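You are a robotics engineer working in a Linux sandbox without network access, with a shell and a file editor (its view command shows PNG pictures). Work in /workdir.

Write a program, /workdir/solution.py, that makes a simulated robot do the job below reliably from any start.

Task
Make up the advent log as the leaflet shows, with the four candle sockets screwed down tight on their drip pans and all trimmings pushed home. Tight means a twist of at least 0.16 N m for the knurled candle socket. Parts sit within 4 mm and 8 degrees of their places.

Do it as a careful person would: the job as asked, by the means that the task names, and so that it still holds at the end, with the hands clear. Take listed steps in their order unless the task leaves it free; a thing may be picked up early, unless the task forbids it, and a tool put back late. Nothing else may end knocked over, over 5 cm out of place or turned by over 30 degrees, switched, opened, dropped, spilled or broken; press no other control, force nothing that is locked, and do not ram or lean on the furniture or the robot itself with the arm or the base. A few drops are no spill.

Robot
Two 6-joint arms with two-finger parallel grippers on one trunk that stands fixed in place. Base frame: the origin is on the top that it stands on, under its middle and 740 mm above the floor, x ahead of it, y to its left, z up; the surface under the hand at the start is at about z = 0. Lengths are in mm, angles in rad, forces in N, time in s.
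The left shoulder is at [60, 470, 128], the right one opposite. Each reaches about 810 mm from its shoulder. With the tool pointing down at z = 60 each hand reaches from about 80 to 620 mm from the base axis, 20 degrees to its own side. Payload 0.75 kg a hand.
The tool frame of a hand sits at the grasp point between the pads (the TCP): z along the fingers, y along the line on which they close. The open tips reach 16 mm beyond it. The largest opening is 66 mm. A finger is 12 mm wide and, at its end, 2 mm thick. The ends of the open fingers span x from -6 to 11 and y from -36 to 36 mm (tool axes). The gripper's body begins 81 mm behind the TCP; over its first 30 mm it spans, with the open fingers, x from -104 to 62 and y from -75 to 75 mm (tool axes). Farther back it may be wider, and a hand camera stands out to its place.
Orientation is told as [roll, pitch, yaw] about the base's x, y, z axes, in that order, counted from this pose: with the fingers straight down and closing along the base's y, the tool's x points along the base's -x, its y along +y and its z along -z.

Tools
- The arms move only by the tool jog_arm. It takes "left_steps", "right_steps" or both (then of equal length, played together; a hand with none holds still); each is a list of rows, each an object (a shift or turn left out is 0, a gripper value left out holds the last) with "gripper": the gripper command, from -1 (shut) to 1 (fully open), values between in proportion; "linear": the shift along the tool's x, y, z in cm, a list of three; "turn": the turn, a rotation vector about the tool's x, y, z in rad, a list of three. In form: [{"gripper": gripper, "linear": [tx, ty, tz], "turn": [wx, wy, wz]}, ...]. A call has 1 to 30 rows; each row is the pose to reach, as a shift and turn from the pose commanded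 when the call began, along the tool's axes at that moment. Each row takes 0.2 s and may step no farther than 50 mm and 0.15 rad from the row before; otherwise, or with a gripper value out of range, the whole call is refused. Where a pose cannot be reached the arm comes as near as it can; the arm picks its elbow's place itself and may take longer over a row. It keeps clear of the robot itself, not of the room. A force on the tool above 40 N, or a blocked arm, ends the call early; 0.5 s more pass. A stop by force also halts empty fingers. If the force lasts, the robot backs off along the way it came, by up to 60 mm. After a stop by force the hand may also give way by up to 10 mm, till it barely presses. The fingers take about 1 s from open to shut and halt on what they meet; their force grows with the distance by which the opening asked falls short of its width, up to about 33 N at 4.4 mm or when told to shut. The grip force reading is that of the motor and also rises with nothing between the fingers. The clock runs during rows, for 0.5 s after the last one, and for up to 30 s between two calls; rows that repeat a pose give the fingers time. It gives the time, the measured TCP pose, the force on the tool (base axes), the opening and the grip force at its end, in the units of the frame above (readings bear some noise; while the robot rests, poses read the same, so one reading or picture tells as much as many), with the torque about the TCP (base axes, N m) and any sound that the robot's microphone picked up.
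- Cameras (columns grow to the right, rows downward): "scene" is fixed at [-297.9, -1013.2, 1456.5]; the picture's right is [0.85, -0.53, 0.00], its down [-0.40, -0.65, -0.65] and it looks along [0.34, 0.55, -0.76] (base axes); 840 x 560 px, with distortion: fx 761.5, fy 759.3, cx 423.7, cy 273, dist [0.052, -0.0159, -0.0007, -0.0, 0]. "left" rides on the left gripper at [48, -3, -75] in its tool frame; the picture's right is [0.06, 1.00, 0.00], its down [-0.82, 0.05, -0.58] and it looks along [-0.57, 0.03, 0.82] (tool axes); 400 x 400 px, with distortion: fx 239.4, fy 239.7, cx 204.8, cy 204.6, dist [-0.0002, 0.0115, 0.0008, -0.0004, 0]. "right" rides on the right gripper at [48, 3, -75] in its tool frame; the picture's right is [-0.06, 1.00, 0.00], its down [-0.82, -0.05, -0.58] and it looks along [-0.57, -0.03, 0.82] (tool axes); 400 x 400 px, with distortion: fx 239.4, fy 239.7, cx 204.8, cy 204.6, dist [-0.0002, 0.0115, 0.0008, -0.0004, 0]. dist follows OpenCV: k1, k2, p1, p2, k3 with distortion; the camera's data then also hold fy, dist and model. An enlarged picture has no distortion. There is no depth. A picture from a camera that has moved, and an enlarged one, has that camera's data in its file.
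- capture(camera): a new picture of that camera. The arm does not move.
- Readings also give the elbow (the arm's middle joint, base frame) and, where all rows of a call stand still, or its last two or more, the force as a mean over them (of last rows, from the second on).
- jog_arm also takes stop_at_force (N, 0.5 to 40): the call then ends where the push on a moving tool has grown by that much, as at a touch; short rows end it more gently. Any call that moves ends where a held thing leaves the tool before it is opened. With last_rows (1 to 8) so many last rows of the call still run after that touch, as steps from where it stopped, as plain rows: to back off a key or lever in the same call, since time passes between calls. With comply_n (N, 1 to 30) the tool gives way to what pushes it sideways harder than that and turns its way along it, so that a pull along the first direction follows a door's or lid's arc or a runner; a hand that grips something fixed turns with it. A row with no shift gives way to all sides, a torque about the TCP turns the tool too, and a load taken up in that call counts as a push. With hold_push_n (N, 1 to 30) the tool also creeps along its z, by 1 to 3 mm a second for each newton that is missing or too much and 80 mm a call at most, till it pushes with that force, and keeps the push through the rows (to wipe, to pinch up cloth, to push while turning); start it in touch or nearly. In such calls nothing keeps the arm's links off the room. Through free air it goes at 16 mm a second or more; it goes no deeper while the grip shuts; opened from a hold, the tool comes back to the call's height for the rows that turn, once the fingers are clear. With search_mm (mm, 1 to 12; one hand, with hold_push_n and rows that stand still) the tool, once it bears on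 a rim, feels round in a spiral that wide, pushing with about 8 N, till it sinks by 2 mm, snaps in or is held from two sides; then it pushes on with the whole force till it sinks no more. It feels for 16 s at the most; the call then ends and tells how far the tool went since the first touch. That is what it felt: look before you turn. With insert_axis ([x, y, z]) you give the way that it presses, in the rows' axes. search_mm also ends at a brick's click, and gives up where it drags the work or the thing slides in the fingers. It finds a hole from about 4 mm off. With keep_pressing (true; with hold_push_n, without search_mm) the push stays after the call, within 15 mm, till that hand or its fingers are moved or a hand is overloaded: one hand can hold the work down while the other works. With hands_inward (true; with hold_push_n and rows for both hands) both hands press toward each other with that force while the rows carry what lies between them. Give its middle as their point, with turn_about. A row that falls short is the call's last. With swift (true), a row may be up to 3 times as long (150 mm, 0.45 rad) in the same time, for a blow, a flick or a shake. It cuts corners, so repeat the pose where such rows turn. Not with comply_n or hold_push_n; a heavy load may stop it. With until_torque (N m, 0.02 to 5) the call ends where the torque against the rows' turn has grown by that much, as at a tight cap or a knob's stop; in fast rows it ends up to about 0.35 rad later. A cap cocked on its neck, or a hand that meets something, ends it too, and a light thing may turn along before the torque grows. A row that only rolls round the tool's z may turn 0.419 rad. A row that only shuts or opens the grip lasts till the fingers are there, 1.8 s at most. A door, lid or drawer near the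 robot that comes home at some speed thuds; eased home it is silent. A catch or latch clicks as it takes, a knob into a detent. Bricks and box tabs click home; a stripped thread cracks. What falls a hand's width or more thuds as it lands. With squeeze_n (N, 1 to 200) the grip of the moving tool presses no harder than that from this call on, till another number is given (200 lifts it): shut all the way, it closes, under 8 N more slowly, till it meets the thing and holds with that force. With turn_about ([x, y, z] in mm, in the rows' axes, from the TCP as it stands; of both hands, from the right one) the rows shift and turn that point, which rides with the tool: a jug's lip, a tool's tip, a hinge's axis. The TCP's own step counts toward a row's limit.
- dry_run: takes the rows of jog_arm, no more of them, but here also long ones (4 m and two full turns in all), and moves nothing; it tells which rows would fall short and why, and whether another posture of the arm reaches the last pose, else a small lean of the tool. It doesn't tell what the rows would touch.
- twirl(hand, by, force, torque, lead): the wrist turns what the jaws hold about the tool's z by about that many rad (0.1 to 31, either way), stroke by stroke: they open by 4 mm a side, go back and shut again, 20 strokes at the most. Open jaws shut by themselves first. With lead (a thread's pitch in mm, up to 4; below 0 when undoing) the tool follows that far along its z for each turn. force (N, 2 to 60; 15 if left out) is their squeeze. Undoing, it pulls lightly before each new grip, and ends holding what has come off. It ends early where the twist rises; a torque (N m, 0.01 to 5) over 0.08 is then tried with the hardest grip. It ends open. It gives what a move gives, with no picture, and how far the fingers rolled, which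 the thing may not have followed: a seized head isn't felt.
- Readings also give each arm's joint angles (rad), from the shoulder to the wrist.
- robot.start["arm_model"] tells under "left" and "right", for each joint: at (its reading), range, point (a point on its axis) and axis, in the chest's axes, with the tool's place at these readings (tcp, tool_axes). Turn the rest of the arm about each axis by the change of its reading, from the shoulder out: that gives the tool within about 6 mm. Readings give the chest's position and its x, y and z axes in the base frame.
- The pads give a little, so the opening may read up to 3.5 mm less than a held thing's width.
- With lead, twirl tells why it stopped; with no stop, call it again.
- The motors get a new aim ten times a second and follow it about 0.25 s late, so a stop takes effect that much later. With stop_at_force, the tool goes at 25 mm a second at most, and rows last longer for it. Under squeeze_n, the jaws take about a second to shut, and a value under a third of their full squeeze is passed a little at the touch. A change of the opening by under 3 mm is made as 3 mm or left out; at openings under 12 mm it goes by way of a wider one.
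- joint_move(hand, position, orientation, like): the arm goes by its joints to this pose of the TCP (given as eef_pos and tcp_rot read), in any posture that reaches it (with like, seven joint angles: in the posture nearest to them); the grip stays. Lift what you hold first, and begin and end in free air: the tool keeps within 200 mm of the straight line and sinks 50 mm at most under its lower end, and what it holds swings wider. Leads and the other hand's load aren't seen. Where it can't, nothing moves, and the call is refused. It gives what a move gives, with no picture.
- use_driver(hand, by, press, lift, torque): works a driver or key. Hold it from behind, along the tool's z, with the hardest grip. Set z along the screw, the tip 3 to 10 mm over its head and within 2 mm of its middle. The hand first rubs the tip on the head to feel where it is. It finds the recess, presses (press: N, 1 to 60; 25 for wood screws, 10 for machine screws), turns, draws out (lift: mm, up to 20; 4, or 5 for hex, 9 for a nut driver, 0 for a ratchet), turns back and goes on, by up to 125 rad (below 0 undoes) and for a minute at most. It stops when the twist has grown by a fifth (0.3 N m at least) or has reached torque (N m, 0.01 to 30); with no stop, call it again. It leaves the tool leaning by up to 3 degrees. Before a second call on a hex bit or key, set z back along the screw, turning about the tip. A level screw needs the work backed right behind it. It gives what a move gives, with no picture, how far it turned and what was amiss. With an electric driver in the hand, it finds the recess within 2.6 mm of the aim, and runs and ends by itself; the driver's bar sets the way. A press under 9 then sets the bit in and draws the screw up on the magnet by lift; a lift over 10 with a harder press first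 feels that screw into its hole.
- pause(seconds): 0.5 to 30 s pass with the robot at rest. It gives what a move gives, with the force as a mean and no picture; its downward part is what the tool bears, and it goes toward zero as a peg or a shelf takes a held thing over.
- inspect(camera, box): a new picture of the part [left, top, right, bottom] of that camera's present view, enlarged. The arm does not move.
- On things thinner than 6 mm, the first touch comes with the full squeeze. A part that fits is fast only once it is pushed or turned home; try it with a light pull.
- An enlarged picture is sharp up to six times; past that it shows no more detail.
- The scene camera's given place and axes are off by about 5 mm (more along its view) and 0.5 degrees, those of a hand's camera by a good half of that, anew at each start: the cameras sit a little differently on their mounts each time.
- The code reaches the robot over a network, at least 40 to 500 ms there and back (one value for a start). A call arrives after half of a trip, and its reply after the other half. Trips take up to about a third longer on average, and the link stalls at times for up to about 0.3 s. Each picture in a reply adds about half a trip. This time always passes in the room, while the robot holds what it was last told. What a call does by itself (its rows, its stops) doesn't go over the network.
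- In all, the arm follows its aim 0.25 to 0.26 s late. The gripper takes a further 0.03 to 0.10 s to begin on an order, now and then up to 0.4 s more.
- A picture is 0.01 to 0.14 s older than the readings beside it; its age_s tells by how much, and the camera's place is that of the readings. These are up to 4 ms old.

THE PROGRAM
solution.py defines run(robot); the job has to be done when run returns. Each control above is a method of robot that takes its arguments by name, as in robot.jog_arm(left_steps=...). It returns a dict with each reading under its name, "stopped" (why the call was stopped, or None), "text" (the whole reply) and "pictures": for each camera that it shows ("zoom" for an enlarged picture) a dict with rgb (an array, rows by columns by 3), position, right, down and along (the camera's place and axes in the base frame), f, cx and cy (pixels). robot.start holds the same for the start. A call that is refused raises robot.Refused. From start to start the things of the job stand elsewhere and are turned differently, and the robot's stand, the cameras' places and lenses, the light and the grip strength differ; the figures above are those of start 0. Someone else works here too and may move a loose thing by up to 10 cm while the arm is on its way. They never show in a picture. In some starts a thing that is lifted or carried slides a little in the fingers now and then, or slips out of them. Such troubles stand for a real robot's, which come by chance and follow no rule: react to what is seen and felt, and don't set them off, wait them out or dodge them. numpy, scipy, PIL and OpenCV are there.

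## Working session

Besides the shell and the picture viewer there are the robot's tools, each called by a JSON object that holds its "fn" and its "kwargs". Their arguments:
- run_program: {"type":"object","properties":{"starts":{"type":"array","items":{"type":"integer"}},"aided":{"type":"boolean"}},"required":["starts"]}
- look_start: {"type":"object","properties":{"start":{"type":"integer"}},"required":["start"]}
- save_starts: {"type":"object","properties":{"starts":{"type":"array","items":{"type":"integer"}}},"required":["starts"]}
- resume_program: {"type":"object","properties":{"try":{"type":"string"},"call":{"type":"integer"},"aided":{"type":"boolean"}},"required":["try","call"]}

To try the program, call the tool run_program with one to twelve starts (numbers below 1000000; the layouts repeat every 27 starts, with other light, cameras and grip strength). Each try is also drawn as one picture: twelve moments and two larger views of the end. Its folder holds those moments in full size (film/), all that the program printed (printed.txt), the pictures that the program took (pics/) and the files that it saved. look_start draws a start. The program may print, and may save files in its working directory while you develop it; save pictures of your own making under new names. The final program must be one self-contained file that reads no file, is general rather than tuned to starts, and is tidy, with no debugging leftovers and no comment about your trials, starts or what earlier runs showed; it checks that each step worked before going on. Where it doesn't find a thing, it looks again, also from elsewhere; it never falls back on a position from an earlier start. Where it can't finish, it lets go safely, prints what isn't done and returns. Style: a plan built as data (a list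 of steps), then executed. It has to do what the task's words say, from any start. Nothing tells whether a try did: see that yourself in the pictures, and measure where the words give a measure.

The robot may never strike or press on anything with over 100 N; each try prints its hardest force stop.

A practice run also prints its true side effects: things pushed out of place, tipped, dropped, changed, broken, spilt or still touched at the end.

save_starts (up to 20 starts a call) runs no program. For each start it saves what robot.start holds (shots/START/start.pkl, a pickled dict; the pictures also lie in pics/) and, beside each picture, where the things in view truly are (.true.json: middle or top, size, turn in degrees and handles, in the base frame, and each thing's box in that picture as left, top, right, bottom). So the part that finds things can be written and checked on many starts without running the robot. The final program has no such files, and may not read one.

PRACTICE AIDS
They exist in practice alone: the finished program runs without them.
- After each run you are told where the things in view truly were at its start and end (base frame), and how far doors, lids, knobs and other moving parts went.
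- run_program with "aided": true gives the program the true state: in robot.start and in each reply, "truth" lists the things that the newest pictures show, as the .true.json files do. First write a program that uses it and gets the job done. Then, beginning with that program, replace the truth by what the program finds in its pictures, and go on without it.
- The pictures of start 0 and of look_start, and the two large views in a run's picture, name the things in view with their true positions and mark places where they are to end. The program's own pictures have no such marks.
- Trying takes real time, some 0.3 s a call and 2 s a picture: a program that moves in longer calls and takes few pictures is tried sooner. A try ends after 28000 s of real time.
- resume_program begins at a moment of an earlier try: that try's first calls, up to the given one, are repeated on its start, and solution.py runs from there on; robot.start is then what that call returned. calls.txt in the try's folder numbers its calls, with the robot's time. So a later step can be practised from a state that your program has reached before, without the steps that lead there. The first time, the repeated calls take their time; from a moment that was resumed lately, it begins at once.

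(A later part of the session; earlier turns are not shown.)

```bash
cd /workdir && cat src/a_geometry.py src/b_solids.py src/c_arm.py
```

```text
import itertools
import math
from dataclasses import dataclass, field

import cv2
import numpy as np
from scipy import ndimage
from scipy.optimize import least_squares
from scipy.spatial import ConvexHull
from scipy.spatial.transform import Rotation

# ---------------------------------------------------------------- geometry

X, Y, Z = np.eye(3)
DOWN = np.diag([-1.0, 1.0, -1.0])
rad = np.radians


class Trouble(Exception):
    """A step did not work out."""


def norm(v):
    return np.linalg.norm(v, axis=-1)


def unit(v):
    v = np.asarray(v, float)
    return v / np.maximum(norm(v), 1e-12)[..., None]


def turn(vector):
    """Rotation matrix of a rotation vector, or of each one in a stack."""
    vector = np.array(vector, float)
    if vector.ndim == 1:
        return cv2.Rodrigues(vector)[0]
    return Rotation.from_rotvec(vector).as_matrix()


def turn_vector(matrix):
    return Rotation.from_matrix(matrix).as_rotvec()


def turn_onto(a, b):
    """The least rotation that takes direction a to direction b."""
    axis = np.cross(a, b)
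    if norm(axis) < 1e-9:
        axis = np.cross(a, [0.3, 0.5, 0.8])
    return turn(unit(axis) * angle_between(a, b))


def angle_between(a, b):
    return np.arccos(np.clip(np.sum(unit(a) * unit(b), -1), -1, 1))


def frame(rotation=np.eye(3), position=(0, 0, 0)):
    """A 4 x 4 pose, or a stack of them."""
    rotation, position = np.asarray(rotation, float), np.asarray(position, float)
    pose = np.zeros(np.broadcast_shapes(rotation.shape[:-2], position.shape[:-1]) + (4, 4))
    pose[..., :3, :3], pose[..., :3, 3], pose[..., 3, 3] = rotation, position, 1
    return pose


def inverse(pose):
    back = np.swapaxes(pose[..., :3, :3], -1, -2)
    return frame(back, -(back @ pose[..., :3, 3:])[..., 0])


def apply(pose, points):
    """Points given in a pose's axes, in the outer frame."""
    points = np.asarray(points, float)
    if points.ndim == 1:
        return pose[..., :3, :3] @ points + pose[..., :3, 3]
    return points @ np.swapaxes(pose[..., :3, :3], -1, -2) + pose[..., None, :3, 3]


def shifted(pose, shift):
    pose = np.array(pose)
    pose[..., :3, 3] += shift
    return pose


def nudged(pose, change):
    """The pose shifted by change[:3] and turned about its origin by change[3:]."""
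    return frame(turn(change[3:6]) @ pose[:3, :3], pose[:3, 3] + change[:3])


def flat(x, y, yaw, z=0.0):
    return frame(turn(Z * yaw), (x, y, z))


def between(a, b, fractions):
    """Poses on the straight way from a to b."""
    t = np.asarray(fractions, float)[:, None]
    spin = turn_vector(b[:3, :3] @ a[:3, :3].T)
    return frame(turn(t * spin) @ a[:3, :3], a[:3, 3] + t * (b[:3, 3] - a[:3, 3]))


# -------------------------------------------------------------- kinematics

SIDES = {"left": 1, "right": -1}
JOINT_AXES = (2, 1, 1, 2, 1, 2)
LINKS = np.array([[0, 0, 0], [0, 0, 0], [59.55, 0, 300], [0, 0, 200], [0, 0, 100], [0, 0, 104.8]])
TOOL_LENGTH = 95.0
LINK_MASSES = (0.8, 0.32, 0.41, 0.12, 0.55)


class Chain:
    """One arm's joints: waist, shoulder, elbow, forearm roll, wrist pitch, wrist roll."""

    def __init__(self, name, start):
        model = start["arm_model"][name]
        self.shoulder = np.round(np.add(start["chest position"], model["point"][1]))
        self.footing = np.eye(3)
        self.signs = np.where(np.equal(JOINT_AXES, 2), -SIDES[name], 1)
        limits = np.delete(np.array(model["range"]), 2, 0) * self.signs[:, None]
        self.low, self.high = limits.min(1), limits.max(1)

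    def from_reading(self, angles):
        return np.delete(np.asarray(angles, float), 2) * self.signs

    def to_reading(self, q):
        return np.insert(q * self.signs, 2, 0.0)

    def forward(self, q):
        """The tool pose, and each joint's place and axis."""
        q = np.asarray(q, float)
        rotation = np.broadcast_to(self.footing, q.shape[:-1] + (3, 3))
        place, places, axes = self.shoulder, [], []
        for j, k in enumerate(JOINT_AXES):
            place = place + rotation @ LINKS[j]
            places.append(place)
            axes.append(rotation[..., k])
            a, b = (k + 1) % 3, (k + 2) % 3
            cos, sin = np.cos(q[..., j, None]), np.sin(q[..., j, None])
            old, rotation = rotation, rotation.copy()
            rotation[..., a] = cos * old[..., a] + sin * old[..., b]
            rotation[..., b] = cos * old[..., b] - sin * old[..., a]
        tool = frame(rotation, place + rotation[..., 2] * TOOL_LENGTH)
        return tool, np.stack(places, -2), np.stack(axes, -2)

    def tool(self, q):
        return self.forward(q)[0]

    def solve(self, tool, like=None):
        """Joint angles for tool poses, with the wrist as in `like`; NaN beyond reach."""
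        rotation = self.footing.T @ tool[..., :3, :3]
        wrist = (tool[..., :3, 3] - self.shoulder) @ self.footing - rotation[..., 2] * (LINKS[5, 2] + TOOL_LENGTH)
        upper, fore = norm(LINKS[2]), LINKS[3, 2] + LINKS[4, 2]
        crook = math.atan2(LINKS[2, 0], LINKS[2, 2])
        cos = (norm(wrist) ** 2 - upper ** 2 - fore ** 2) / (2 * upper * fore)
        bend = np.arccos(np.where(np.abs(cos) < 1, cos, np.nan))
        waist = np.arctan2(wrist[..., 1], wrist[..., 0])
        lean = (np.arctan2(norm(wrist[..., :2]), wrist[..., 2])
                - np.arctan2(fore * np.sin(bend), upper + fore * np.cos(bend)))
        cw, sw, cp, sp = np.cos(waist), np.sin(waist), np.cos(lean + bend), np.sin(lean + bend)
        forearm = np.stack([np.stack([cw * cp, sw * cp, -sp], -1), np.stack([-sw, cw, 0 * cw], -1),
                            np.stack([cw * sp, sw * sp, cp], -1)], -2)
        m = forearm @ rotation
        roll = np.arctan2(m[..., 1, 2], m[..., 0, 2])
        flip = np.where(np.cos(roll - (0 if like is None else like[..., 3])) < 0, -1, 1)
        return np.stack([waist, lean - crook, bend + crook,
                         np.arctan2(flip * m[..., 1, 2], flip * m[..., 0, 2]),
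                         flip * np.arccos(np.clip(m[..., 2, 2], -1, 1)),
                         np.arctan2(flip * m[..., 2, 1], -flip * m[..., 2, 0])], -1)

    def load(self, q):
        """The torque that gravity puts on each joint (N m)."""
        _, places, axes = self.forward(q)
        centres = (places[..., 1:, :] + places[..., [2, 3, 4, 5, 5], :]) / 2
        torque = np.zeros(np.shape(q))
        for link, mass in enumerate(LINK_MASSES):
            lever = centres[..., link, None, :] - places[..., :link + 2, :]
            axis = axes[..., :link + 2, :]
            moment = axis[..., 1] * lever[..., 0] - axis[..., 0] * lever[..., 1]
            torque[..., :link + 2] += moment * mass * 9.81e-3
        return torque

    def within_limits(self, q, spare):
        return np.all((q > self.low + spare) & (q < self.high - spare), -1)


# ------------------------------------------------------------------ solids

class Solid:
    """A convex body: its corners, and the planes that bound it."""

    def __init__(self, corners, planes=None):
        self.corners = np.asarray(corners, float)
        self.planes = np.unique(ConvexHull(self.corners).equations.round(4), axis=0) if planes is None else planes
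        self.low, self.high = self.corners.min(0), self.corners.max(0)

    def at(self, pose):
        return Solid(apply(pose, self.corners), self.planes @ inverse(pose))

    def distance(self, points):
        return (points @ self.planes[:, :3].T + self.planes[:, 3]).max(-1)

    def hides(self, points, eyes, margin=0.0):
        """Which lines from the points to the eyes pass through the body."""
        start = points @ self.planes[:, :3].T + self.planes[:, 3] - margin
        rate = (eyes - points) @ self.planes[:, :3].T
        with np.errstate(divide="ignore", invalid="ignore"):
            crossing = -start / rate
        enter = np.where(rate < 0, crossing, 0).max(-1)
        return np.maximum(enter, 0) < np.minimum(np.where(rate >= 0, crossing, 1).min(-1), 1)


def block(low, high):
    return Solid(list(itertools.product(*zip(low, high))))


def rings(profile, count):
    """Points of a body of revolution, from (height, radius) pairs."""
    angles = np.linspace(0, 2 * np.pi, count, endpoint=False)
    return np.concatenate([np.stack([r * np.cos(angles), r * np.sin(angles), np.full(count, float(z))], 1)
                           for z, r in profile])


def fill(low, high, radius):
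    """Balls (x, y, z, radius) that fill a box."""
    axes = [np.linspace(a + radius, b - radius, max(2, math.ceil((b - a) / radius / 1.6))) if b - a > 2.01 * radius
            else [(a + b) / 2] for a, b in zip(low, high)]
    return np.array([[*centre, 1.1 * radius] for centre in itertools.product(*axes)])


FINGER_SECTIONS = np.array([[16, -3, 9, 0, 2.5], [-40, -28, 26, 4, 23], [-53, -33, 28, 5, 25], [-78, -25, 20, 5, 25]])
BODY_BOXES = (((-32, -75, -100), (14, 75, -76), 12), ((-40, -22, -225), (22, 22, -98), 22),
              ((-115, -32, -135), (-50, 32, -90), 16), ((14, -10, -95), (62, 10, -73), 10))


def finger_balls():
    balls, z = [], 16.0
    while z > -70:
        left, right, inner, outer = (np.interp(-z, -FINGER_SECTIONS[:, 0], column) for column in FINGER_SECTIONS.T[1:])
        radius = max((outer - inner) / 2, 1.6)
        balls.append(fill((left, inner, z - 2 * radius), (right, inner + 2 * radius, z), radius))
        z -= 1.5 * radius
    return np.concatenate(balls)


FINGER_BALLS = finger_balls()
BODY_BALLS = np.concatenate([fill(*box) for box in BODY_BOXES])
FINGERS = [Solid([(x, side * y, z) for z, *sizes in FINGER_SECTIONS for x in sizes[:2] for y in sizes[2:]])
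           for side in (1, -1)]
BODY = [block(low, high) for low, high, _ in BODY_BOXES]
FOREARM = Solid(rings([(-40, 36), (340, 36)], 8))


def hand_balls(gap):
    finger = FINGER_BALLS + (0, gap / 2, 0, 0)
    return np.concatenate([finger, finger * (1, -1, 1, 1), BODY_BALLS])


def finger_solids(tool, gap):
    return [finger.at(tool @ frame(position=Y * side * gap / 2)) for finger, side in zip(FINGERS, (1, -1))]


def clearance(points, radii, solids, limit=30.0):
    """The least gap between each set of balls and the solids, up to a limit."""
    gaps = np.full(points.shape[:-2], limit).reshape(-1)
    radii = np.broadcast_to(radii, points.shape[:-1]).ravel()
    count, points = points.shape[-2], points.reshape(-1, 3)
    bottoms = points[:, 2] - radii - limit
    for solid in solids:
        near = np.flatnonzero(bottoms < solid.high[2])
        for k in (1, 0):
            middle, half = (solid.high[k] + solid.low[k]) / 2, (solid.high[k] - solid.low[k]) / 2
            near = near[np.abs(points[near, k] - middle) < half + radii[near] + limit]
        if len(near):
            np.minimum.at(gaps, near // count, solid.distance(points[near]) - radii[near])
    return gaps


def hidden(points, eyes, solids, margin=0.0):
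    points, eyes = np.broadcast_arrays(points, eyes)
    low, high = np.minimum(points, eyes).min(0), np.maximum(points, eyes).max(0)
    result = np.zeros(len(points), bool)
    for solid in solids:
        if np.all(solid.low - margin < high) and np.all(solid.high + margin > low):
            result |= solid.hides(points, eyes, margin)
    return result


def camera_pose(eye, target, top, raised=0.0):
    """A camera at `eye` that shows `target` so many rad above the picture's middle."""
    along = unit(np.subtract(target, eye))
    down = -unit(top - along * np.sum(along * top, -1)[..., None])
    return frame(np.stack([np.cross(down, along), down, along], -1) @ turn(X * -raised), eye)

# --------------------------------------------------------------------- arms

OPEN = 66.0
USUAL_ANGLES = np.array([0, 0.2, 1.4, 0, 1.4, 0])


class Arm:
    """A soft arm. Poses are true ones: joint errors and friction are taken out here.

    `q` holds the joint readings and `aim` the angles last commanded.
    """

    def __init__(self, robot, name):
        self.robot, self.name, self.side = robot, name, SIDES[name]
        self.told, self.chain = Chain(name, robot.start), Chain(name, robot.start)
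        self.zero, self.flex, self.gain = np.zeros((3, 6))
        self.read(robot.start)
        self.aim = self.q.copy()
        self.learnt = np.zeros((2, 6))
        self.heading = np.zeros(6)
        picture = robot.start["pictures"][name]
        self.lens = picture["f"], picture["cx"], picture["cy"], picture["rgb"].shape[0]
        self.told_mount = frame(turn(Z * -0.06 * self.side) @ turn(Y * -0.6126) @ turn(Z * np.pi / 2),
                                (47.7, -2.8 * self.side, -75.0))
        self.mount = self.told_mount.copy()
        self.grey = np.array([0.1, 0.1])
        self.held = None

    def read(self, reply):
        joints = self.chain.from_reading(reply[self.name + "_joint angles"])
        facing = Rotation.from_euler("xyz", reply[self.name + "_tcp_rot"]).as_matrix() @ DOWN
        self.q = self.agreed(joints, frame(facing, reply[self.name + "_eef_pos"]), 0.5)
        self.gap = reply[self.name + "_finger_gap"]
        self.force = np.array(reply[self.name + "_wrist_force"])
        self.torque = np.array(reply[self.name + "_ft_torque"])
        self.reply = reply
        return reply

    def agreed(self, q, tool, weight):
        """Joint readings, bettered by a reading of the tool's pose."""
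        change = self.told.solve(tool, q) - q
        return q + weight * change if np.all(np.abs(change) < rad(1.0)) else q

    def true_angles(self, q=None):
        q = self.q if q is None else q
        return q + self.error(q)

    def read_angles(self, true):
        return true - self.error(true - self.zero)

    def error(self, q):
        return self.zero + self.gain * (q - USUAL_ANGLES) + self.flex * self.told.load(q)

    @property
    def pose(self):
        return self.chain.tool(self.true_angles())

    @property
    def camera(self):
        return self.pose @ self.mount

    def lead(self, q, heading):
        """How far the aim must lie from q for joints that slide that way (-1 to 1)."""
        load = self.chain.load(q)[..., 1, None]
        shoulder = np.eye(6)[1]
        rising = rad([0.19, 0.35, 0.10, 0.20, 0.20, 0.22] - 0.09 * load * shoulder) + self.learnt[0]
        falling = rad([-0.19, -0.70, -0.86, -0.15, -0.35, -0.22] - 0.285 * load * shoulder) + self.learnt[1]
        return (rising + falling) / 2 + heading * (rising - falling) / 2

    def learn(self, before):
        """Take each joint's friction from where a free move has just left it."""
        moved = self.q - before
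        self.heading = np.where(np.abs(moved) > rad(0.15), np.sign(moved), 0)
        surprise = np.clip(self.aim - self.q - self.lead(self.q, self.heading), -rad(0.4), rad(0.4))
        self.learnt += 0.6 * surprise * np.array([self.heading > 0, self.heading < 0])
        self.learnt = np.clip(self.learnt, -rad(0.6), rad(0.6))

    def swing(self, true):
        """Go by the joints to these true angles, through free air."""
        goal = self.read_angles(true)
        aim = goal + self.lead(goal, np.clip((goal - self.q) / rad(0.5), -1, 1))
        tool = self.told.tool(aim)
        try:
            self.read(self.robot.joint_move(
                hand=self.name, position=tool[:3, 3].tolist(), like=self.chain.to_reading(aim).tolist(),
                orientation=Rotation.from_matrix(tool[:3, :3] @ DOWN).as_euler("xyz").tolist()))
        except self.robot.Refused as why:
            raise Trouble(f"the {self.name} arm refused a move: {why}") from None
        self.aim = aim
        self.check()

    def check(self):
        if self.reply["stopped"]:
            self.resync()
            raise Trouble(f"the {self.name} arm was stopped: {self.reply['stopped']}")

    def resync(self):
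        """Reckon the aim anew after a call that has changed it by itself."""
        self.aim = self.q + self.lead(self.q, 0)

    def command(self, aims, **options):
        """Run through these commanded joint angles, one a row."""
        steps = inverse(self.told.tool(self.aim)) @ self.told.tool(np.array(aims))
        rows = [{"linear": (step[:3, 3] / 10).tolist(), "turn": turn_vector(step[:3, :3]).tolist()}
                for step in steps]
        self.jog(rows, **options)
        self.aim = np.array(aims[-1])

    def jog(self, rows, **options):
        try:
            return self.read(self.robot.jog_arm(**{self.name + "_steps": rows}, **options))
        except self.robot.Refused as why:
            raise Trouble(f"the {self.name} arm refused a step: {why}") from None

    def glide(self, target, step=12.0, free=True, start=None, **options):
        """Go straight to a pose in rows of `step` mm, with the friction made up for."""
        start = self.pose if start is None else start
        length = norm(target[:3, 3] - start[:3, 3])
        swivel = norm(turn_vector(target[:3, :3] @ start[:3, :3].T))
        count = min(28, max(1, math.ceil(length / step), math.ceil(swivel / 0.09)))
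        before, like = self.q, self.true_angles()
        path = self.read_angles(self.chain.solve(between(start, target, np.linspace(0, 1, count + 1)), like))
        if not np.isfinite(path).all():
            raise Trouble(f"the {self.name} arm cannot reach there")
        aims, aim, at = [], self.aim, path[0]
        for goal in path[1:]:
            moving = np.abs(goal - at) > rad(0.06)
            aim = np.where(moving, goal + self.lead(goal, np.sign(goal - at)), aim)
            at = np.where(moving, goal, at)
            aims.append(aim)
        self.command(aims + aims[-1:], **options)
        self.check()
        if free:
            self.learn(before)

    def settle(self, target, tolerance=0.5, tries=5):
        """Close in on a pose in free air; gives the miss that is left (mm)."""
        goal = self.read_angles(self.chain.solve(target, self.true_angles()))
        for _ in range(tries):
            miss = goal - self.q
            if self.miss(target) < tolerance:
                break
            way = np.sign(miss) * (np.abs(miss) > rad(0.06))
            sliding = way * (self.aim - self.q - self.lead(self.q, 0.7 * way)) > 0
            aim = np.where(sliding, self.aim + miss, goal + self.lead(goal, way) - way * rad(0.05))
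            before = self.q
            self.command([np.where(way != 0, aim, self.aim)] * 2)
            self.check()
            self.learn(before)
        return self.miss(target)

    def miss(self, target):
        pose = self.pose
        swivel = norm(turn_vector(target[:3, :3] @ pose[:3, :3].T))
        return math.hypot(norm(target[:3, 3] - pose[:3, 3]), 60 * swivel)

    def fingers(self, gap, squeeze=None):
        """Set the opening (mm); gives the opening that is reached."""
        options = {} if squeeze is None else {"squeeze_n": squeeze}
        self.jog([{"gripper": float(np.clip(2 * gap / OPEN - 1, -1, 1))}], **options)
        return self.gap

    def look(self, point=None, radius=0.0):
        """A picture of the whole view, or enlarged about a ball of this radius."""
        f, cx, cy, size = self.lens
        box = [0, 0, size, size]
        if point is not None:
            x, y, depth = apply(inverse(self.camera), point)
            half = int(np.clip(f * radius / max(depth, 1) * (1 + (x * x + y * y) / depth ** 2) ** 0.5, 45, size / 2))
            u, v = (int(np.clip(c + f * t / max(depth, 1), half, size - half)) for c, t in ((cx, x), (cy, y)))
            box = [u - half, v - half, u + half, v + half]
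        picture = self.robot.inspect(camera=self.name, box=box)["pictures"]["zoom"]
        return View(picture, self)


def given_camera(picture):
    u, _, vt = np.linalg.svd(np.stack([picture["right"], picture["down"], picture["along"]], 1))
    return frame(u @ vt, picture["position"])


class View:
    """A picture from a hand camera, with the joint readings at which it was taken."""

    def __init__(self, picture, arm):
        self.rgb = np.asarray(picture["rgb"])
        self.f, self.centre = picture["f"], np.array([picture["cx"], picture["cy"]]) - 0.5
        self.arm, self.gap, self.maps = arm, arm.gap, None
        self.q = arm.agreed(arm.q, given_camera(picture) @ inverse(arm.told_mount), 1.0)
        self.place()

    def place(self):
        self.tool = self.arm.chain.tool(self.arm.true_angles(self.q))
        self.pose = self.tool @ self.arm.mount

    def project(self, points):
        local = (np.asarray(points, float) - self.pose[:3, 3]) @ self.pose[:3, :3]
        return self.centre + self.f * local[..., :2] / np.maximum(local[..., 2:], 1.0)

    def rays(self, pixels):
        plane = (np.asarray(pixels, float) - self.centre) / self.f
        return unit(np.concatenate([plane, np.ones_like(plane[..., :1])], -1)) @ self.pose[:3, :3].T

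    def on_level(self, pixels, height):
        rays, eye = self.rays(pixels), self.pose[:3, 3]
        return eye + rays * (height - eye[2]) / np.minimum(rays[..., 2:], -1e-3)
```

```bash
cd /workdir && cat src/d_calib.py src/e1_parts.py src/e2_fit.py src/f_motion.py
```

```text
# -------------------------------------------------------------- calibration

LOG_HOLES = np.array([[-50, -178, 0], [-50, -100, 0], [-50, 0, 0], [-50, 100, 0], [-50, 178, 0],
                      [50, -100, 0], [50, 0, 0], [50, 100, 0]], float)
LOG_HEIGHT = 35.8


def disc(size):
    size = int(size) | 1
    return cv2.getStructuringElement(cv2.MORPH_ELLIPSE, (size, size))


def dark_dots(view, distance):
    """Pixel centres of drilled holes: small dark spots with bare wood all round."""
    width = 6.5 * view.f / distance
    rgb = cv2.GaussianBlur(view.rgb.astype("f"), (0, 0), 0.6)
    darkness = 1 - rgb[..., 0] / np.maximum(cv2.morphologyEx(rgb[..., 0], cv2.MORPH_CLOSE, disc(2 * width + 5)), 1)
    labels, _ = ndimage.label(darkness > 0.33)
    dots = []
    for label, (rows, columns) in enumerate(ndimage.find_objects(labels), 1):
        top, bottom, left, right = rows.start - 4, rows.stop + 4, columns.start - 4, columns.stop + 4
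        if min(top, left) < 0 or max(bottom, right) > len(rgb):
            continue
        window = np.s_[top:bottom, left:right]
        spot = (labels[window] == label).astype("u1")
        ring = rgb[window][cv2.dilate(spot, disc(9)) > cv2.dilate(spot, disc(5))]
        wood = (ring[:, 0] > 1.3 * ring[:, 2]) & (ring[:, 0] > 0.75 * np.median(ring[:, 0])) & (ring[:, 0] > 90)
        if spot.sum() < 3 or wood.mean() < 0.93 or darkness[window].max() < 0.42:
            continue
        weight = np.clip(darkness[window] - 0.08, 0, 0.45) * cv2.dilate(spot, disc(3))
        dots.append(np.add(ndimage.center_of_mass(weight)[::-1], (left, top)))
    return np.array(dots).reshape(-1, 2)


def match_pattern(points, pattern, near, reach, tolerance, swivel=0.35):
    """The flat pose, not far from `near`, that lays the most of a pattern on the points."""
    best, best_score = None, 0
    expected = apply(near, pattern)[:, :2]
    for (i, j), (k, m) in itertools.product(itertools.combinations(range(len(pattern)), 2),
                                            itertools.permutations(range(len(points)), 2)):
        a, b = expected[j] - expected[i], points[m, :2] - points[k, :2]
        yaw = math.atan2(a[0] * b[1] - a[1] * b[0], a @ b)
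        if abs(yaw) > swivel or abs(norm(a) - norm(b)) > tolerance:
            continue
        pose = frame(turn(Z * yaw) @ near[:3, :3], near[:3, 3])
        pose[:2, 3] += (points[k, :2] + points[m, :2]) / 2 - apply(pose, (pattern[i] + pattern[j]) / 2)[:2]
        shift = norm(pose[:3, 3] - near[:3, 3])
        misses = norm(apply(pose, pattern)[:, None, :2] - points[:, :2]).min(1)
        score = np.clip(1.5 - misses / tolerance, 0, 1).sum() - 0.3 * shift / reach
        if shift < reach and score > best_score:
            best, best_score = pose, score
    return best, best_score


class Calibration:
    """Finds the joints' zero errors, the cameras' mounts and the log's pose from pictures of its holes."""

    def __init__(self, arms):
        self.arms = list(arms)
        self.log = flat(375, 30, 0, LOG_HEIGHT)
        self.sightings = []
        self.values = np.zeros(4 + 22 * len(self.arms))

    def add(self, view):
        """Note the log's holes in a picture; gives how many were found."""
        dots = dark_dots(view, norm(view.pose[:3, 3] - self.log[:3, 3]))
        known = sum(seen.arm is view.arm for seen, _, _ in self.sightings)
        points = view.on_level(dots, self.log[2, 3])
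        reach, tolerance, least = (120, 12, 6) if known == 0 else (60, 9, 5) if known < 4 else (15, 4, 2)
        pose, _ = match_pattern(points, LOG_HOLES, self.log, reach, tolerance)
        if pose is None:
            return 0
        misses = norm(apply(pose, LOG_HOLES)[:, None] - points)
        found = misses.min(1) < 1.5 * tolerance
        if found.sum() < least:
            return 0
        self.sightings.append((view, LOG_HOLES[found], dots[misses.argmin(1)[found]]))
        self.solve()
        return found.sum()

    def use(self, values):
        self.log = flat(375 + 40 * values[0], 30 + 60 * values[1], 0.1 * values[2], LOG_HEIGHT + 0.3 * values[3])
        for arm, own in zip(self.arms, values[4:].reshape(-1, 22)):
            arm.zero = rad([0.8, 0.4, 0.4, 3, 2, 3]) * own[:6]
            arm.mount = nudged(arm.told_mount, np.r_[2.5 * own[6:9], rad(0.3) * own[9:12]])
            arm.flex = rad(own[12:15] * [0.04, 0.08, 0.2] + [0.03, 0, 0]) @ np.eye(6)[[1, 2, 4]]
            arm.gain = rad(own[15:17] * 0.2 - 0.2) @ np.eye(6)[[1, 2]]
            arm.chain.shoulder = arm.told.shoulder + own[17:20] * [2, 2.5, 1]
            arm.chain.footing = turn(np.r_[rad(0.25) * own[20:22], 0])

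    def misses(self, values):
        """How far each hole lies from where it is expected (mrad)."""
        self.use(values)
        misses = []
        for arm in self.arms:
            own = [sighting for sighting in self.sightings if sighting[0].arm is arm]
            if own:
                cameras = arm.chain.tool(arm.true_angles(np.array([view.q for view, _, _ in own]))) @ arm.mount
                for to_camera, (view, holes, dots) in zip(inverse(cameras) @ self.log, own):
                    local = apply(to_camera, holes)
                    misses.append(1000 * (local[:, :2] / local[:, 2:] - (dots - view.centre) / view.f))
        return np.concatenate(misses)

    def solve(self):
        def residuals(values):
            misses = self.misses(values) / 1.3
            return np.r_[(misses / (1 + (norm(misses)[:, None] / 3) ** 2) ** 0.25).ravel(), values]

        self.values = least_squares(residuals, self.values, method="lm", xtol=1e-4, ftol=1e-4).x
        self.use(self.values)


# -------------------------------------------------------------------- parts

BRASS, RED, GREEN, SCALES, WOOD = range(5)


class Kind:
    """A sort of part, as convex pieces stacked along its z from the foot: (material, profile or corners)."""

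    def __init__(self, name, middle, *pieces):
        self.name, self.middle = name, Z * middle
        self.materials = [material for material, _ in pieces]
        self.colour = self.materials[-1]
        fine, coarse = ([rings(shape, count) if len(shape[0]) == 2 else np.array(shape) for _, shape in pieces]
                        for count in (40, 12))
        self.pieces, self.solids = fine, [Solid(corners) for corners in coarse]
        self.corners = np.concatenate(coarse)
        self.height = self.corners[:, 2].max()
        self.balls = np.c_[self.corners, np.zeros(len(self.corners))]


def star_point(k, centre=68.0, long=24.0, short=10.3, half=5.0):
    angles = 2 * np.pi * (k + np.array([-0.5, 0, 0.5, 0])) / 5
    return [(r * np.sin(a), y, centre + r * np.cos(a)) for a, r in zip(angles, (short, long, short, 0))
            for y in (-half, half)]


PIN = (WOOD, [(0, 1.7), (3, 3), (18, 3)])
COLLAR = (WOOD, [(18, 7.4), (27, 7.4)])
PAN = Kind("drip pan", 5.5, (BRASS, [(0, 8), (4, 27), (11, 27)]))
SOCKET = Kind("socket", 20, (BRASS, [(0, 8.4), (9, 8.4)]), (BRASS, [(9, 9), (12, 13.6), (33, 13.8), (35, 13.2)]))
CANDLE = Kind("candle", 50, (RED, [(0, 10.5), (85.5, 10.5), (96, 1.5)]))
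TREE = Kind("tree", 55, PIN, COLLAR, (GREEN, [(37, 16), (40, 16), (96, 1.5)]))
STAR = Kind("star", 68, PIN, COLLAR, (WOOD, [(27, 3), (58, 3)]), *[(BRASS, star_point(k)) for k in range(5)])
CONE = Kind("pine cone", 46, PIN, COLLAR, (SCALES, [(28, 11), (35, 16), (43, 17.5), (57, 13.5), (67, 5)]))
BAUBLE = Kind("bauble", 43, PIN, COLLAR,
              (RED, [(43 - 14.8 * np.cos(a), 14.8 * np.sin(a)) for a in np.linspace(0.2, 3.0, 11)]))
FLOWER = Kind("poinsettia", 41, PIN, COLLAR, (RED, [(35, 6), (40, 23), (48, 13)]))


@dataclass(eq=False)
class Part:
    kind: Kind
    pose: np.ndarray
    score: float = 0.0
    quality: float = 0.0

    @property
    def middle(self):
        return apply(self.pose, self.kind.middle)

    @property
    def axis(self):
        return self.pose[:3, 2]

    @property
    def solids(self):
        return [solid.at(self.pose) for solid in self.kind.solids]


# ------------------------------------------------------------------- seeing

def ramp(values, low, high):
    return np.clip((values - low) / (high - low), 0, 1)


def blur(image, sigma):
    return cv2.GaussianBlur(image, (0, 0), max(sigma, 0.3))


def grey_of(views):
    """The colour cast of a camera, from the grey table top in its pictures."""
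    logs = np.log(np.concatenate([view.rgb[:140:4, ::4].reshape(-1, 3) for view in views]) + 4.0)
    ratios = -np.diff(logs[(logs.min(1) > 4.2) & (logs.max(1) < 5.4)], axis=1)
    ratios = ratios[(ratios[:, 1] < np.percentile(ratios[:, 1], 15) + 0.12) & (ratios[:, 0] < 0.4)]
    return np.median(ratios, 0)


def materials(view, distance):
    """For each pixel: its colour (logarithms), and how much it looks like each material."""
    if view.maps is None:
        scale = view.f / distance
        rgb = blur(view.rgb.astype("f"), max(0.6, 0.15 * scale))
        logs = np.log(rgb + 6)
        warm, yellow = np.moveaxis(-np.diff(logs, axis=2) - view.arm.grey, 2, 0)
        brass = np.maximum(ramp(yellow, 0.48, 0.72), ramp(yellow - 1.5 * warm, 0.2, 0.35) * ramp(rgb[..., 0], 170, 220))
        brass = np.maximum(brass, ramp(rgb[..., 1], 236, 248))
        red = ramp(warm - yellow, 0.1, 0.28) * ramp(warm, 0.15, 0.3)
        soft = np.log(blur(rgb, 0.7 * scale) + 6)
        green = ramp(soft[..., 1] - soft[..., 0] + view.arm.grey[0], 0.0, 0.16)
        rough = blur(np.abs(logs[..., 1] - blur(logs[..., 1], max(1.3 * scale, 1.2))), max(1.2 * scale, 1.0))
        scales = ramp(rough, 0.05, 0.11) * (1 - ramp(yellow, 0.2, 0.36)) * (1 - red) * (1 - green)
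        scales = blur(scales * (1 - ramp(soft[..., 1], 4.9, 5.2)), 0.5 * scale)
        wood = ramp(yellow, 0.1, 0.2) * ramp(warm, 0.04, 0.11) * (1 - ramp(yellow, 0.7, 0.9)) * (1 - red)
        view.maps = logs, [layer.astype("f") for layer in (brass, red, green, scales, wood)]
    return view.maps


def outline(kind, pose, view, solids, spacing):
    """Points on the visible outline of a part: places, pixels, outward normals, materials."""
    eye = apply(inverse(pose), view.pose[:3, 3])
    step = spacing * view.f / norm(eye - kind.middle)
    hulls, found = [], []
    for piece in kind.pieces:
        places = apply(pose, piece)
        pixels = view.project(places)
        order = cv2.convexHull(pixels.astype("f"), returnPoints=False)[:, 0]
        order = np.r_[order, order[0]]
        edges = np.diff(pixels[order], axis=0)
        run = np.r_[0, np.cumsum(norm(edges))]
        count = int(np.clip(run[-1] / step, 3, 400))
        at = (np.arange(count) + 0.5) * run[-1] / count
        edge = np.searchsorted(run, at) - 1
        share = ((at - run[edge]) / (run[edge + 1] - run[edge]))[:, None]
        normals = unit(edges[:, ::-1] * (1, -1))
        hulls.append((normals, np.sum(normals * pixels[order[:-1]], 1)))
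        found.append((places[order[edge]] * (1 - share) + places[order[edge + 1]] * share, normals[edge]))
    owner = np.repeat(np.arange(len(found)), [len(places) for places, _ in found])
    places, normals = (np.concatenate(column) for column in zip(*found))
    pixels, material = view.project(places), np.array(kind.materials)[owner]
    seen = np.all((pixels > 2) & (pixels < len(view.rgb) - 3), 1)
    for j, (sides, offsets) in enumerate(hulls):
        inside = ((pixels + normals * 0.5 * step / spacing) @ sides.T < offsets).all(1) & (owner != j)
        low, high = kind.pieces[j][:, 2].min(), kind.pieces[j][:, 2].max()
        nearer = np.where(owner < j, eye[2] > low, eye[2] < high)
        seen &= ~(inside & (nearer | (material == kind.materials[j])))
    if seen.any():
        seen[seen] = ~hidden(places[seen], view.pose[:3, 3], solids, -0.5)
    return places[seen], pixels[seen], normals[seen], material[seen]


def edge_evidence(view, distance, pixels, normals, material, reach):
    """For each outline point: how far out along its normal the best edge lies (mm), and how good it is."""
    logs, layers = materials(view, distance)
    scale, step = view.f / distance, reach / 8
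    window = int(np.clip(round(max(1.5, 2.5 / scale) / step), 3, 14))
    offsets = (np.arange(-8 - window, 8 + window) + 0.5) * step
    lines = (pixels[:, None] + normals[:, None] * offsets[:, None] * scale).astype("f")
    likeness = np.zeros(lines.shape[:2], "f")
    for m in np.unique(material):
        likeness[material == m] = cv2.remap(layers[m], lines[material == m], None, cv2.INTER_LINEAR)
    colours = cv2.remap(logs, lines, None, cv2.INTER_LINEAR, borderMode=cv2.BORDER_REPLICATE)

    def both_sides(values, width):
        total = np.cumsum(np.concatenate([0 * values[:, :1], values], 1), 1)
        at = np.arange(window, window + 17)
        return (total[:, at] - total[:, at - width]) / width, (total[:, at + width] - total[:, at]) / width

    inner, outer = both_sides(likeness, window)
    contrast = norm(np.subtract(*both_sides(colours, max(2, window // 2))))
    contrast = contrast / (contrast + 0.2)
    plain = (material == WOOD)[:, None]
    evidence = inner * np.where(plain, 0.25 * (1 - outer) + 0.75 * contrast, 0.65 * (1 - outer) + 0.35 * contrast)
    evidence -= np.where(plain, 0.18, 0.3)
    best = (evidence[:, 1:-1] - 0.1 * (np.arange(-7, 8) / 8) ** 2).argmax(1) + 1
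    before, peak, after = (evidence[np.arange(len(best)), best + k] for k in (-1, 0, 1))
    fine = np.clip(0.5 * (after - before) / np.maximum(2 * peak - before - after, 1e-3), -1, 1)
    return (best - 8 + fine) * step, peak


def in_the_way(view, point, solids):
    solids = list(solids) + finger_solids(view.tool, view.gap)
    return [solid for solid in solids if solid.hides(point[None], view.pose[:3, 3], 50.0)[0]]


def fit(part, scenes, reaches, freedom=(8, 8, 8, 0.4, 0.4, 0.4), spacing=2.0, play=0.7, anchor=None):
    """Fit a part's outline to pictures; `scenes` pairs each with the solids that may hide the part.

    `freedom` is how far the part may shift and turn, `play` how far each picture may be off (mm).
    """
    kind, count = part.kind, 6 + 2 * len(scenes)
    centred = frame(position=kind.middle)
    pose, slips = part.pose @ centred, np.zeros((len(scenes), 2))
    anchor = pose if anchor is None else anchor @ centred
    stiffness = np.diag(1 / np.square(np.r_[freedom, [play] * slips.size]))
    for reach in reaches:
        table = [np.zeros((0, count + 3))]
        for k, (view, solids) in enumerate(scenes):
            places, pixels, normals, material = outline(kind, pose @ inverse(centred), view, solids, spacing)
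            if len(places) < 3:
                continue
            local = (places - view.pose[:3, 3]) @ view.pose[:3, :3]
            depth = local[:, 2].mean()
            miss, good = edge_evidence(view, depth, pixels + slips[k] * view.f / depth, normals, material, reach)
            push = np.c_[normals, -np.sum(normals * local[:, :2], 1) / local[:, 2]] @ view.pose[:3, :3].T
            ragged = (material == kind.colour) & (kind in (TREE, CONE, FLOWER))
            table.append(np.c_[push, np.cross(places - pose[:3, 3], push), np.kron(np.eye(len(scenes))[k], normals),
                               miss, good, np.where(ragged, 8.0, 1.0)])
        table = np.concatenate(table)
        rows, (miss, good, rough) = table[:, :count], table[:, count:].T
        drift = np.r_[pose[:3, 3] - anchor[:3, 3], turn_vector(pose[:3, :3] @ anchor[:3, :3].T), slips.ravel()]
        change = np.zeros(count)
        for tight in (1.0, 0.5, 0.25):
            spread = (tight * reach) ** 2 + 0.1 * rough
            weight = np.maximum(good, 0) * spacing / (spread + (miss - rows @ change) ** 2) / 3
            change = np.linalg.solve((rows.T * weight) @ rows + stiffness, (rows.T * weight) @ miss - stiffness @ drift)
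        pose, slips = nudged(pose, change), slips + change[6:].reshape(-1, 2)
    agreement = np.where(good > 0, good / (1 + (miss - rows @ change) ** 2 / rough), good).sum()
    return Part(kind, pose @ inverse(centred), agreement * spacing / len(scenes), agreement / (len(good) + 5))


# ------------------------------------------------------------------- moving

TABLE = block((-400, -900, -100), (1100, 900, 0))
FIXTURES = [TABLE, Solid(rings([(0, 50), (700, 50)], 8)), block((760, -900, 0), (1100, 900, 900))] + [
    Solid(rings(profile, 8) + (60, 470 * side, 0)) for side in SIDES.values()
    for profile in ([(0, 112), (22, 112)], [(0, 75), (150, 75)])]


def arm_solids(arm):
    """The forearm, hand and fingers of an arm as it stands."""
    tool, places, axes = arm.chain.forward(arm.true_angles())
    forearm = FOREARM.at(frame(turn_onto(Z, axes[3]), places[2]))
    return [forearm] + [solid.at(tool) for solid in BODY] + finger_solids(tool, arm.gap)


def room_for(arm, q, solids, gap=None, load=None, limit=30.0):
    """The clearance of the arm, its hand and the balls of a load, at each set of joint angles."""
    tool, places, _ = arm.chain.forward(np.atleast_2d(q))
    balls = hand_balls(arm.gap if gap is None else gap)
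    if load is not None:
        balls = np.concatenate([balls, load])
    t = np.linspace(0, 1, 8)[:, None]
    points = np.concatenate([apply(tool, balls[:, :3]), places[:, 2:3] * (1 - t) + places[:, 4:5] * t], 1)
    return clearance(points, np.r_[balls[:, 3], np.full(8, 34.0)], solids, limit)


def solve_all(arm, tools, spare=0.1):
    """Joint angles for each tool pose, in both wrist postures: (index of the pose, angles)."""
    both = [arm.chain.solve(tools, np.full(6, roll)) for roll in (0, np.pi)]
    q, index = np.concatenate(both), np.tile(np.arange(len(tools)), 2)
    good = arm.chain.within_limits(q, spare) & (q[:, 2] > 0.4) & (np.abs(q[:, 4]) > 0.25) & (np.abs(q[:, 3]) < 2.0)
    return index[good], q[good]


def effort(a, b):
    return np.abs(a - b) @ (1.0, 1.0, 0.7, 0.6, 0.4, 0.25)


def route(arm, goal, solids, load=None):
    """Joint-space way points to the goal that keep clear of everything."""
    start = arm.true_angles()
    least = min(20.0, room_for(arm, [start, goal], solids, load=load).min() - 2.0)

    def raised(q):
        tool = arm.chain.tool(q)
        inward = unit((arm.chain.shoulder - tool[:3, 3]) * (1, 1, 0))
        options = [arm.chain.solve(shifted(tool, Z * up + inward * back), q)
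                   for up, back in ((50, 0), (50, 40), (130, 30), (130, 110))]
        options += [q - rad([0, 25, 0, 0, 0, 0]), np.r_[q[0], -0.5, 1.7, q[3:]]]
        return [[]] + [[option] for option in options if arm.chain.within_limits(option, 0.06)]

    def clear(a, b):
        key = a.tobytes() + b.tobytes()
        if key not in known:
            t = np.linspace(0, 1, 3 + int(25 * effort(a, b)))[:, None]
            known[key] = room_for(arm, a + t * (b - a), solids, load=load).min() >= least
        return known[key]

    known = {}
    ways = [[start] + up + down + [goal] for up in raised(start) for down in raised(goal)]
    for way in sorted(ways, key=lambda way: sum(0.3 + effort(a, b) for a, b in zip(way, way[1:]))):
        if all(clear(a, b) for a, b in zip(way, way[1:])):
            return way[1:]
    raise Trouble(f"no clear way for the {arm.name} arm")


def viewpoints(arm, target, directions, distances, solids, marks=None):
    """Clear joint angles from which the hand's camera sees the target: (angles, unit vectors to the camera)."""
    eyes = (target + np.asarray(directions)[:, None] * np.asarray(distances, float)[:, None]).reshape(-1, 3)
    for mark in [target] if marks is None else marks:
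        if len(eyes):
            eyes = eyes[~hidden(mark, eyes, [solid for solid in solids if solid.distance(mark) > 0])]
    rolls = turn(np.outer(np.arange(8) * np.pi / 4, Z))
    along = unit(target - eyes)
    cameras = camera_pose(eyes, target, np.cross(along, np.cross(along, [0.02, 0.01, 1.0])))
    cameras = (cameras[:, None] @ frame(rolls @ turn(X * -0.22))).reshape(-1, 4, 4)
    index, q = solve_all(arm, cameras @ inverse(arm.mount))
    return q, cameras[index, :3, 3]


def first_clear(arm, q, cost, solids, least, **options):
    """The index of the cheapest joint angles that leave enough room, or None."""
    order = np.argsort(cost)
    for begin in range(0, len(order), 60):
        batch = order[begin:begin + 60]
        good = room_for(arm, q[batch], solids, limit=least + 1.0, **options) >= least
        if good.any():
            return batch[good.argmax()]
    return None


def dome(elevations, count=16):
    """Unit vectors all round, at these elevations (degrees)."""
    azimuth, elevation = np.meshgrid(np.arange(count) * 2 * np.pi / count, rad(elevations))
    return np.stack([np.cos(azimuth) * np.cos(elevation), np.sin(azimuth) * np.cos(elevation),
                     np.sin(elevation)], -1).reshape(-1, 3)
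```

```bash
cd /workdir && cat devtools.py xc.py x3b.py replay.py show.py t.py
```

```text
import pickle, time, traceback
np.set_printoptions(precision=2,suppress=True,linewidth=170)
class Rec:
    def __init__(self,robot):
        self.r=robot;self.start=robot.start;self.Refused=robot.Refused;self.log=[];self.tag=None;self.n=0;self.truth=robot.start.get('truth')
    def __getattr__(self,name):
        def f(**k):
            self.n+=1
            r=getattr(self.r,name)(**k);self.log.append((name,k,r,self.tag,self.n));self.truth=r.get('truth',self.truth);return r
        return f
    def save(self): pickle.dump((self.start,self.log),open('rec.pkl','wb'))
def run(robot):
    robot=Rec(robot);t=time.time()
    try: dev(robot)
    except BaseException: print(traceback.format_exc()[-1500:])
    robot.save();open('log.txt','w').write('\n'.join(LOG));print('real %.0f s, cpu %.0f'%(time.time()-t,time.process_time()))
LOG=[]
def say(*a): LOG.append(' '.join(str(x) for x in a))
CAL=(((375,90,390),(375,0),(0,-1),0),((330,170,330),(375,60),(.5,-1),0),((300,100,340),(375,40),(1,0),.35),((260,40,300),(375,30),(-1,0),.35),((400,230,300),(375,40),(0,1),0),((370,150,260),(375,100),(-1,-.6),.3),((200,130,220),(375,80),(-1,.4),.3),((420,300,240),(375,100),(-.3,1),.1),((230,120,190),(375,100),(1,0),.3))
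def go(a,T):
    q=a.chain.solve(T)
    if not a.chain.within_limits(q,.03): raise Trouble('limits %s'%np.degrees(q))
    a.swing(q)
def park(a): go(a,frame(DOWN,[250,470*a.side,300]))
def setup(robot,names=('left','right')):
    L,R=Arm(robot,'left'),Arm(robot,'right');park(L);park(R);c=Calibration([L,R])
    for a in (L,R):
        if a.name not in names: continue
        s=a.side;robot.tag='cal';o=[]
        for eye,tgt,top,r in CAL:
            y=c.log[1,3]
            go(a,camera_pose(np.array(eye)*[1,s,1]+[0,y,0],np.array([tgt[0],y+s*tgt[1],36]),np.array([top[0],s*top[1],0.]),r)@inverse(a.mount))
            o.append(int(c.add(a.look())))
        robot.tag='tips'
        go(a,frame(DOWN,[190,a.side*130,250]))
        for y in (-33,33): a.look(apply(a.pose,[3,y,16]),12)
        park(a);say(a.name,o,np.degrees(a.zero),a.mount[:3,3]-a.told_mount[:3,3])
    say('log',c.log[:3,3],np.degrees(c.log[1,0]),'rms',c.misses(c.values).std());robot.tag=None
    return L,R,c
def scene(robot,p,tag,half=45):
    pic=robot.start['pictures']['scene'];l=apply(inverse(given_camera(pic)),np.array(p,float));u,v=pic['cx']+pic['f']*l[0]/l[2],pic['cy']+pic['f']*l[1]/l[2]
    robot.tag=tag;robot.inspect(camera='scene',box=[int(u-half),int(v-half),int(u+half),int(v+half)])
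def tell(a,tag):
    r=a.reply;extra=[l for l in r['text'].split('\n') if not l.startswith(('left_','right_','chest','time_s','truth','left joints','right joints'))]
    say(tag,'| tcp',a.pose[:3,3],'F',a.force,'gap',a.gap,'grip',r[a.name+'_gripper_force'],'t',r['time_s'],r['stopped'],' '.join(extra)[:400])
def true(robot,name,near):
    ts=[t for t in robot.truth if name in t['name']]
    return min(ts,key=lambda t:norm(np.array(t['centre'][:2])-near[:2]))
def down(yaw,p): return frame(turn(Z*yaw)@DOWN,p)
def rough_solids(c):
    return FIXTURES+[block((-75,-212,-36),(75,212,15)).at(c.log),block((180,230,0),(540,470,110)),block((180,-430,0),(540,-220,105)),Solid([(x,y,z) for y in(-220,260) for x,z in((520,0),(760,0),(640,270),(760,270))])]
def view_from(a,other,target,want,dist,solids,least=25):
    solids=solids+arm_solids(other)
    q,eyes=viewpoints(a,target,dome([88,75,62,50,38,26]),[dist*.85,dist,dist*1.25],solids[:4]+arm_solids(other))
    cost=angle_between(eyes-target,want)*3+abs(np.log(norm(eyes-target)/dist))+.3*effort(q,a.true_angles())
    i=first_clear(a,q,cost,solids,least)
    if i is None: raise Trouble('no view')
    for w in route(a,q[i],solids): a.swing(w)
def dev(robot):
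    L,R,c=setup(robot);T0=robot.start['truth'];S=rough_solids(c)
    for a,o in ((L,R),(R,L)):
        s=a.side;robot.tag='survey';V=[]
        for x,y in ((150,250),(170,70),(310,200),(470,80),(590,280),(630,440),(460,300),(450,480),(300,400)):
            t=np.array([x,s*y+(30 if s>0 else 10),10.])
            try: view_from(a,o,t,Z,330,S);V.append(a.look())
            except Trouble as e: say('survey',x,y,e)
        targets=[(t['name'],np.array(t['centre'])) for t in T0 if (t['centre'][1]>15)==(s>0) and not('candle' in t['name'] and t['centre'][0]>300 and 'socket' not in t['name'])]
        if s>0:
            acc=np.zeros((260,200));w=acc+.01;gx,gy=np.meshgrid(np.arange(200)*3+100.,np.arange(260)*3-100.)
            for v in V:
                g=np.log(cv2.GaussianBlur(v.rgb.astype('f'),(0,0),.7)+4);m=(g[...,1]-g[...,2]>.72).astype('f');ok=(g.max(2)>3.9).astype('f')
                uv=v.project(np.stack([gx,gy,gx*0+18],-1)).astype('f')
                acc+=cv2.remap(m,uv,None,1);w+=cv2.remap(ok,uv,None,1)
            h=cv2.GaussianBlur(acc/w,(0,0),3)
            for n,p in targets:
                if 'pan' in n: h[np.hypot(gx-p[0],gy-p[1])<40]=0
            targets=[t for t in targets if 'socket' not in t[0]]
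            for k in range(4):
                i=np.unravel_index(h.argmax(),h.shape);p=np.array([gx[i],gy[i],18]);say('socket',p,h[i]);h[np.hypot(gx-p[0],gy-p[1])<35]=0;targets.append(('socket',p))
        for n,p in sorted(targets,key=lambda t:t[1][0]):
            d=unit((p-a.chain.shoulder)*[1,1,0]);side=np.cross(Z,d)
            for want in (Z-.2*d+.5*side,Z-.6*d-.8*side):
                try: view_from(a,o,p,want,200,S);robot.tag='part %s %d %d'%(n.split()[-2 if 'pick' in n else -1],p[0],p[1]);a.look(p,62)
                except Trouble as e: say(n,p,e)
        for w in route(a,a.chain.solve(frame(DOWN,[250,470*s,300])),S): a.swing(w)
"dev: rebuild arms and views from a recording"
import pickle,sys
from lib import *
from mont import mont
np.set_printoptions(precision=2,suppress=True,linewidth=200)
class Fake:
    def __init__(s,start): s.start=start
def load(path):
    start,log=pickle.load(open(path+'/rec.pkl','rb'))
    rb=Fake(start);arms={n:Arm(rb,n) for n in SIDES};views=[]
    for name,k,r,tag,n in log:
        for a in arms.values():
            if a.name+'_joint angles' in r: a.read(r)
        if name=='inspect' and k['camera'] in arms:
            a=arms[k['camera']];v=View(r['pictures']['zoom'],a);v.tag=tag;v.n=n;v.reply=a.reply;v.pic=r['pictures']['zoom'];v.box=k['box'];views.append(v)
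    return start,log,arms,views
def calibrated(path):
    import os
    start,log,arms,views=load(path);c=Calibration(arms.values());f=path+'/cal.pkl'
    if os.path.exists(f): c.values=pickle.load(open(f,'rb'));c.use(c.values)
    else:
        for v in views:
            if v.tag=='cal': v.place();c.add(v)
        solve=c.solve;c.solve=lambda:0
        for v in views:
            if v.tag=='survey': v.place();c.add(v)
        solve();pickle.dump(c.values,open(f,'wb'))
    for v in views: v.place()
    return start,log,arms,views,c
KN={'pan':PAN,'socket':SOCKET,'candle':CANDLE,'tree':TREE,'star':STAR,'cone':CONE,'bauble':BAUBLE,'poinsettia':FLOWER}
def greys(arms,views):
    for a in arms.values():
        vs=[v for v in views if v.arm is a and v.tag in('cal','survey')]
        if vs: a.grey=grey_of(vs)
def draw(v,parts,solids=(),col=(0,255,0)):
    im=np.ascontiguousarray(v.rgb[...,::-1])
    for p in parts:
        for u in outline(p.kind,p.pose,v,in_the_way(v,p.middle,solids),1.5)[1]: cv2.circle(im,np.round(u*8).astype(int),7,col,-1,cv2.LINE_AA,3)
    return im
"show.py run pattern cols width [first last]: montage of recorded pictures whose tag matches"
import pickle,sys,re,cv2
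from mont import mont
start,log=pickle.load(open('runs/'+sys.argv[1]+'/rec.pkl','rb'))
ims=[];lab=[]
for name,k,r,tag,n in log:
    if name in('inspect','capture') and re.search(sys.argv[2],tag or ''):
        ims.append(list(r['pictures'].values())[0]['rgb'][...,::-1]);lab.append('%d %s'%(n,tag))
if len(sys.argv)>5: s=slice(int(sys.argv[5]),int(sys.argv[6]));ims,lab=ims[s],lab[s]
print(len(ims));cv2.imwrite('v/a.png',mont(ims,int(sys.argv[3]),int(sys.argv[4]),lab))
from replay import *
import glob,time
res=[]
for path in [p for p in sorted(glob.glob('runs/009*')) if '23' not in p]:
    start,log,arms,views,c=calibrated(path);greys(arms,views)
    print(path,[a.grey for a in arms.values()])
    for tag in dict.fromkeys(v.tag for v in views if v.tag.startswith('part')):
        _,n,x,y=tag.split();K=KN[n];vs=[v for v in views if v.tag==tag]
        t=min(start['truth'],key=lambda t:norm(np.array(t['centre'][:2])-[int(x),int(y)]))
        if n=='socket': t=dict(centre=[int(x),int(y),18],tilt=90,yaw=0)
        sc=[(v,in_the_way(v,np.array(t['centre']),[TABLE])) for v in vs];H=[];t0=time.time()
        for yaw in (np.arange(12)*np.pi/6 if t['tilt']>3 else [0]):
            R=turn(Z*yaw)@turn(Y*rad(t['tilt']))@turn(Z*np.pi/2)
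            H.append(fit(Part(K,frame(R,t['centre']-R@[0,0,K.height/2])),sc,(12,8,5,3,2,1.5)))
        p=max(H,key=lambda p:p.score);p=fit(p,sc,(2,1.5,1.2,1.2),spacing=1)
        res.append((path,tag,n,p.pose,t,p.score,p.quality))
pickle.dump(res,open('fit0.pkl','wb'))
for n in KN:
    r=[x for x in res if x[2]==n];print(n,[ '%d/%.2f t%d/%d'%(x[5],x[6],np.degrees(np.arccos(x[3][2,2])),x[4]['tilt']) for x in r])
```

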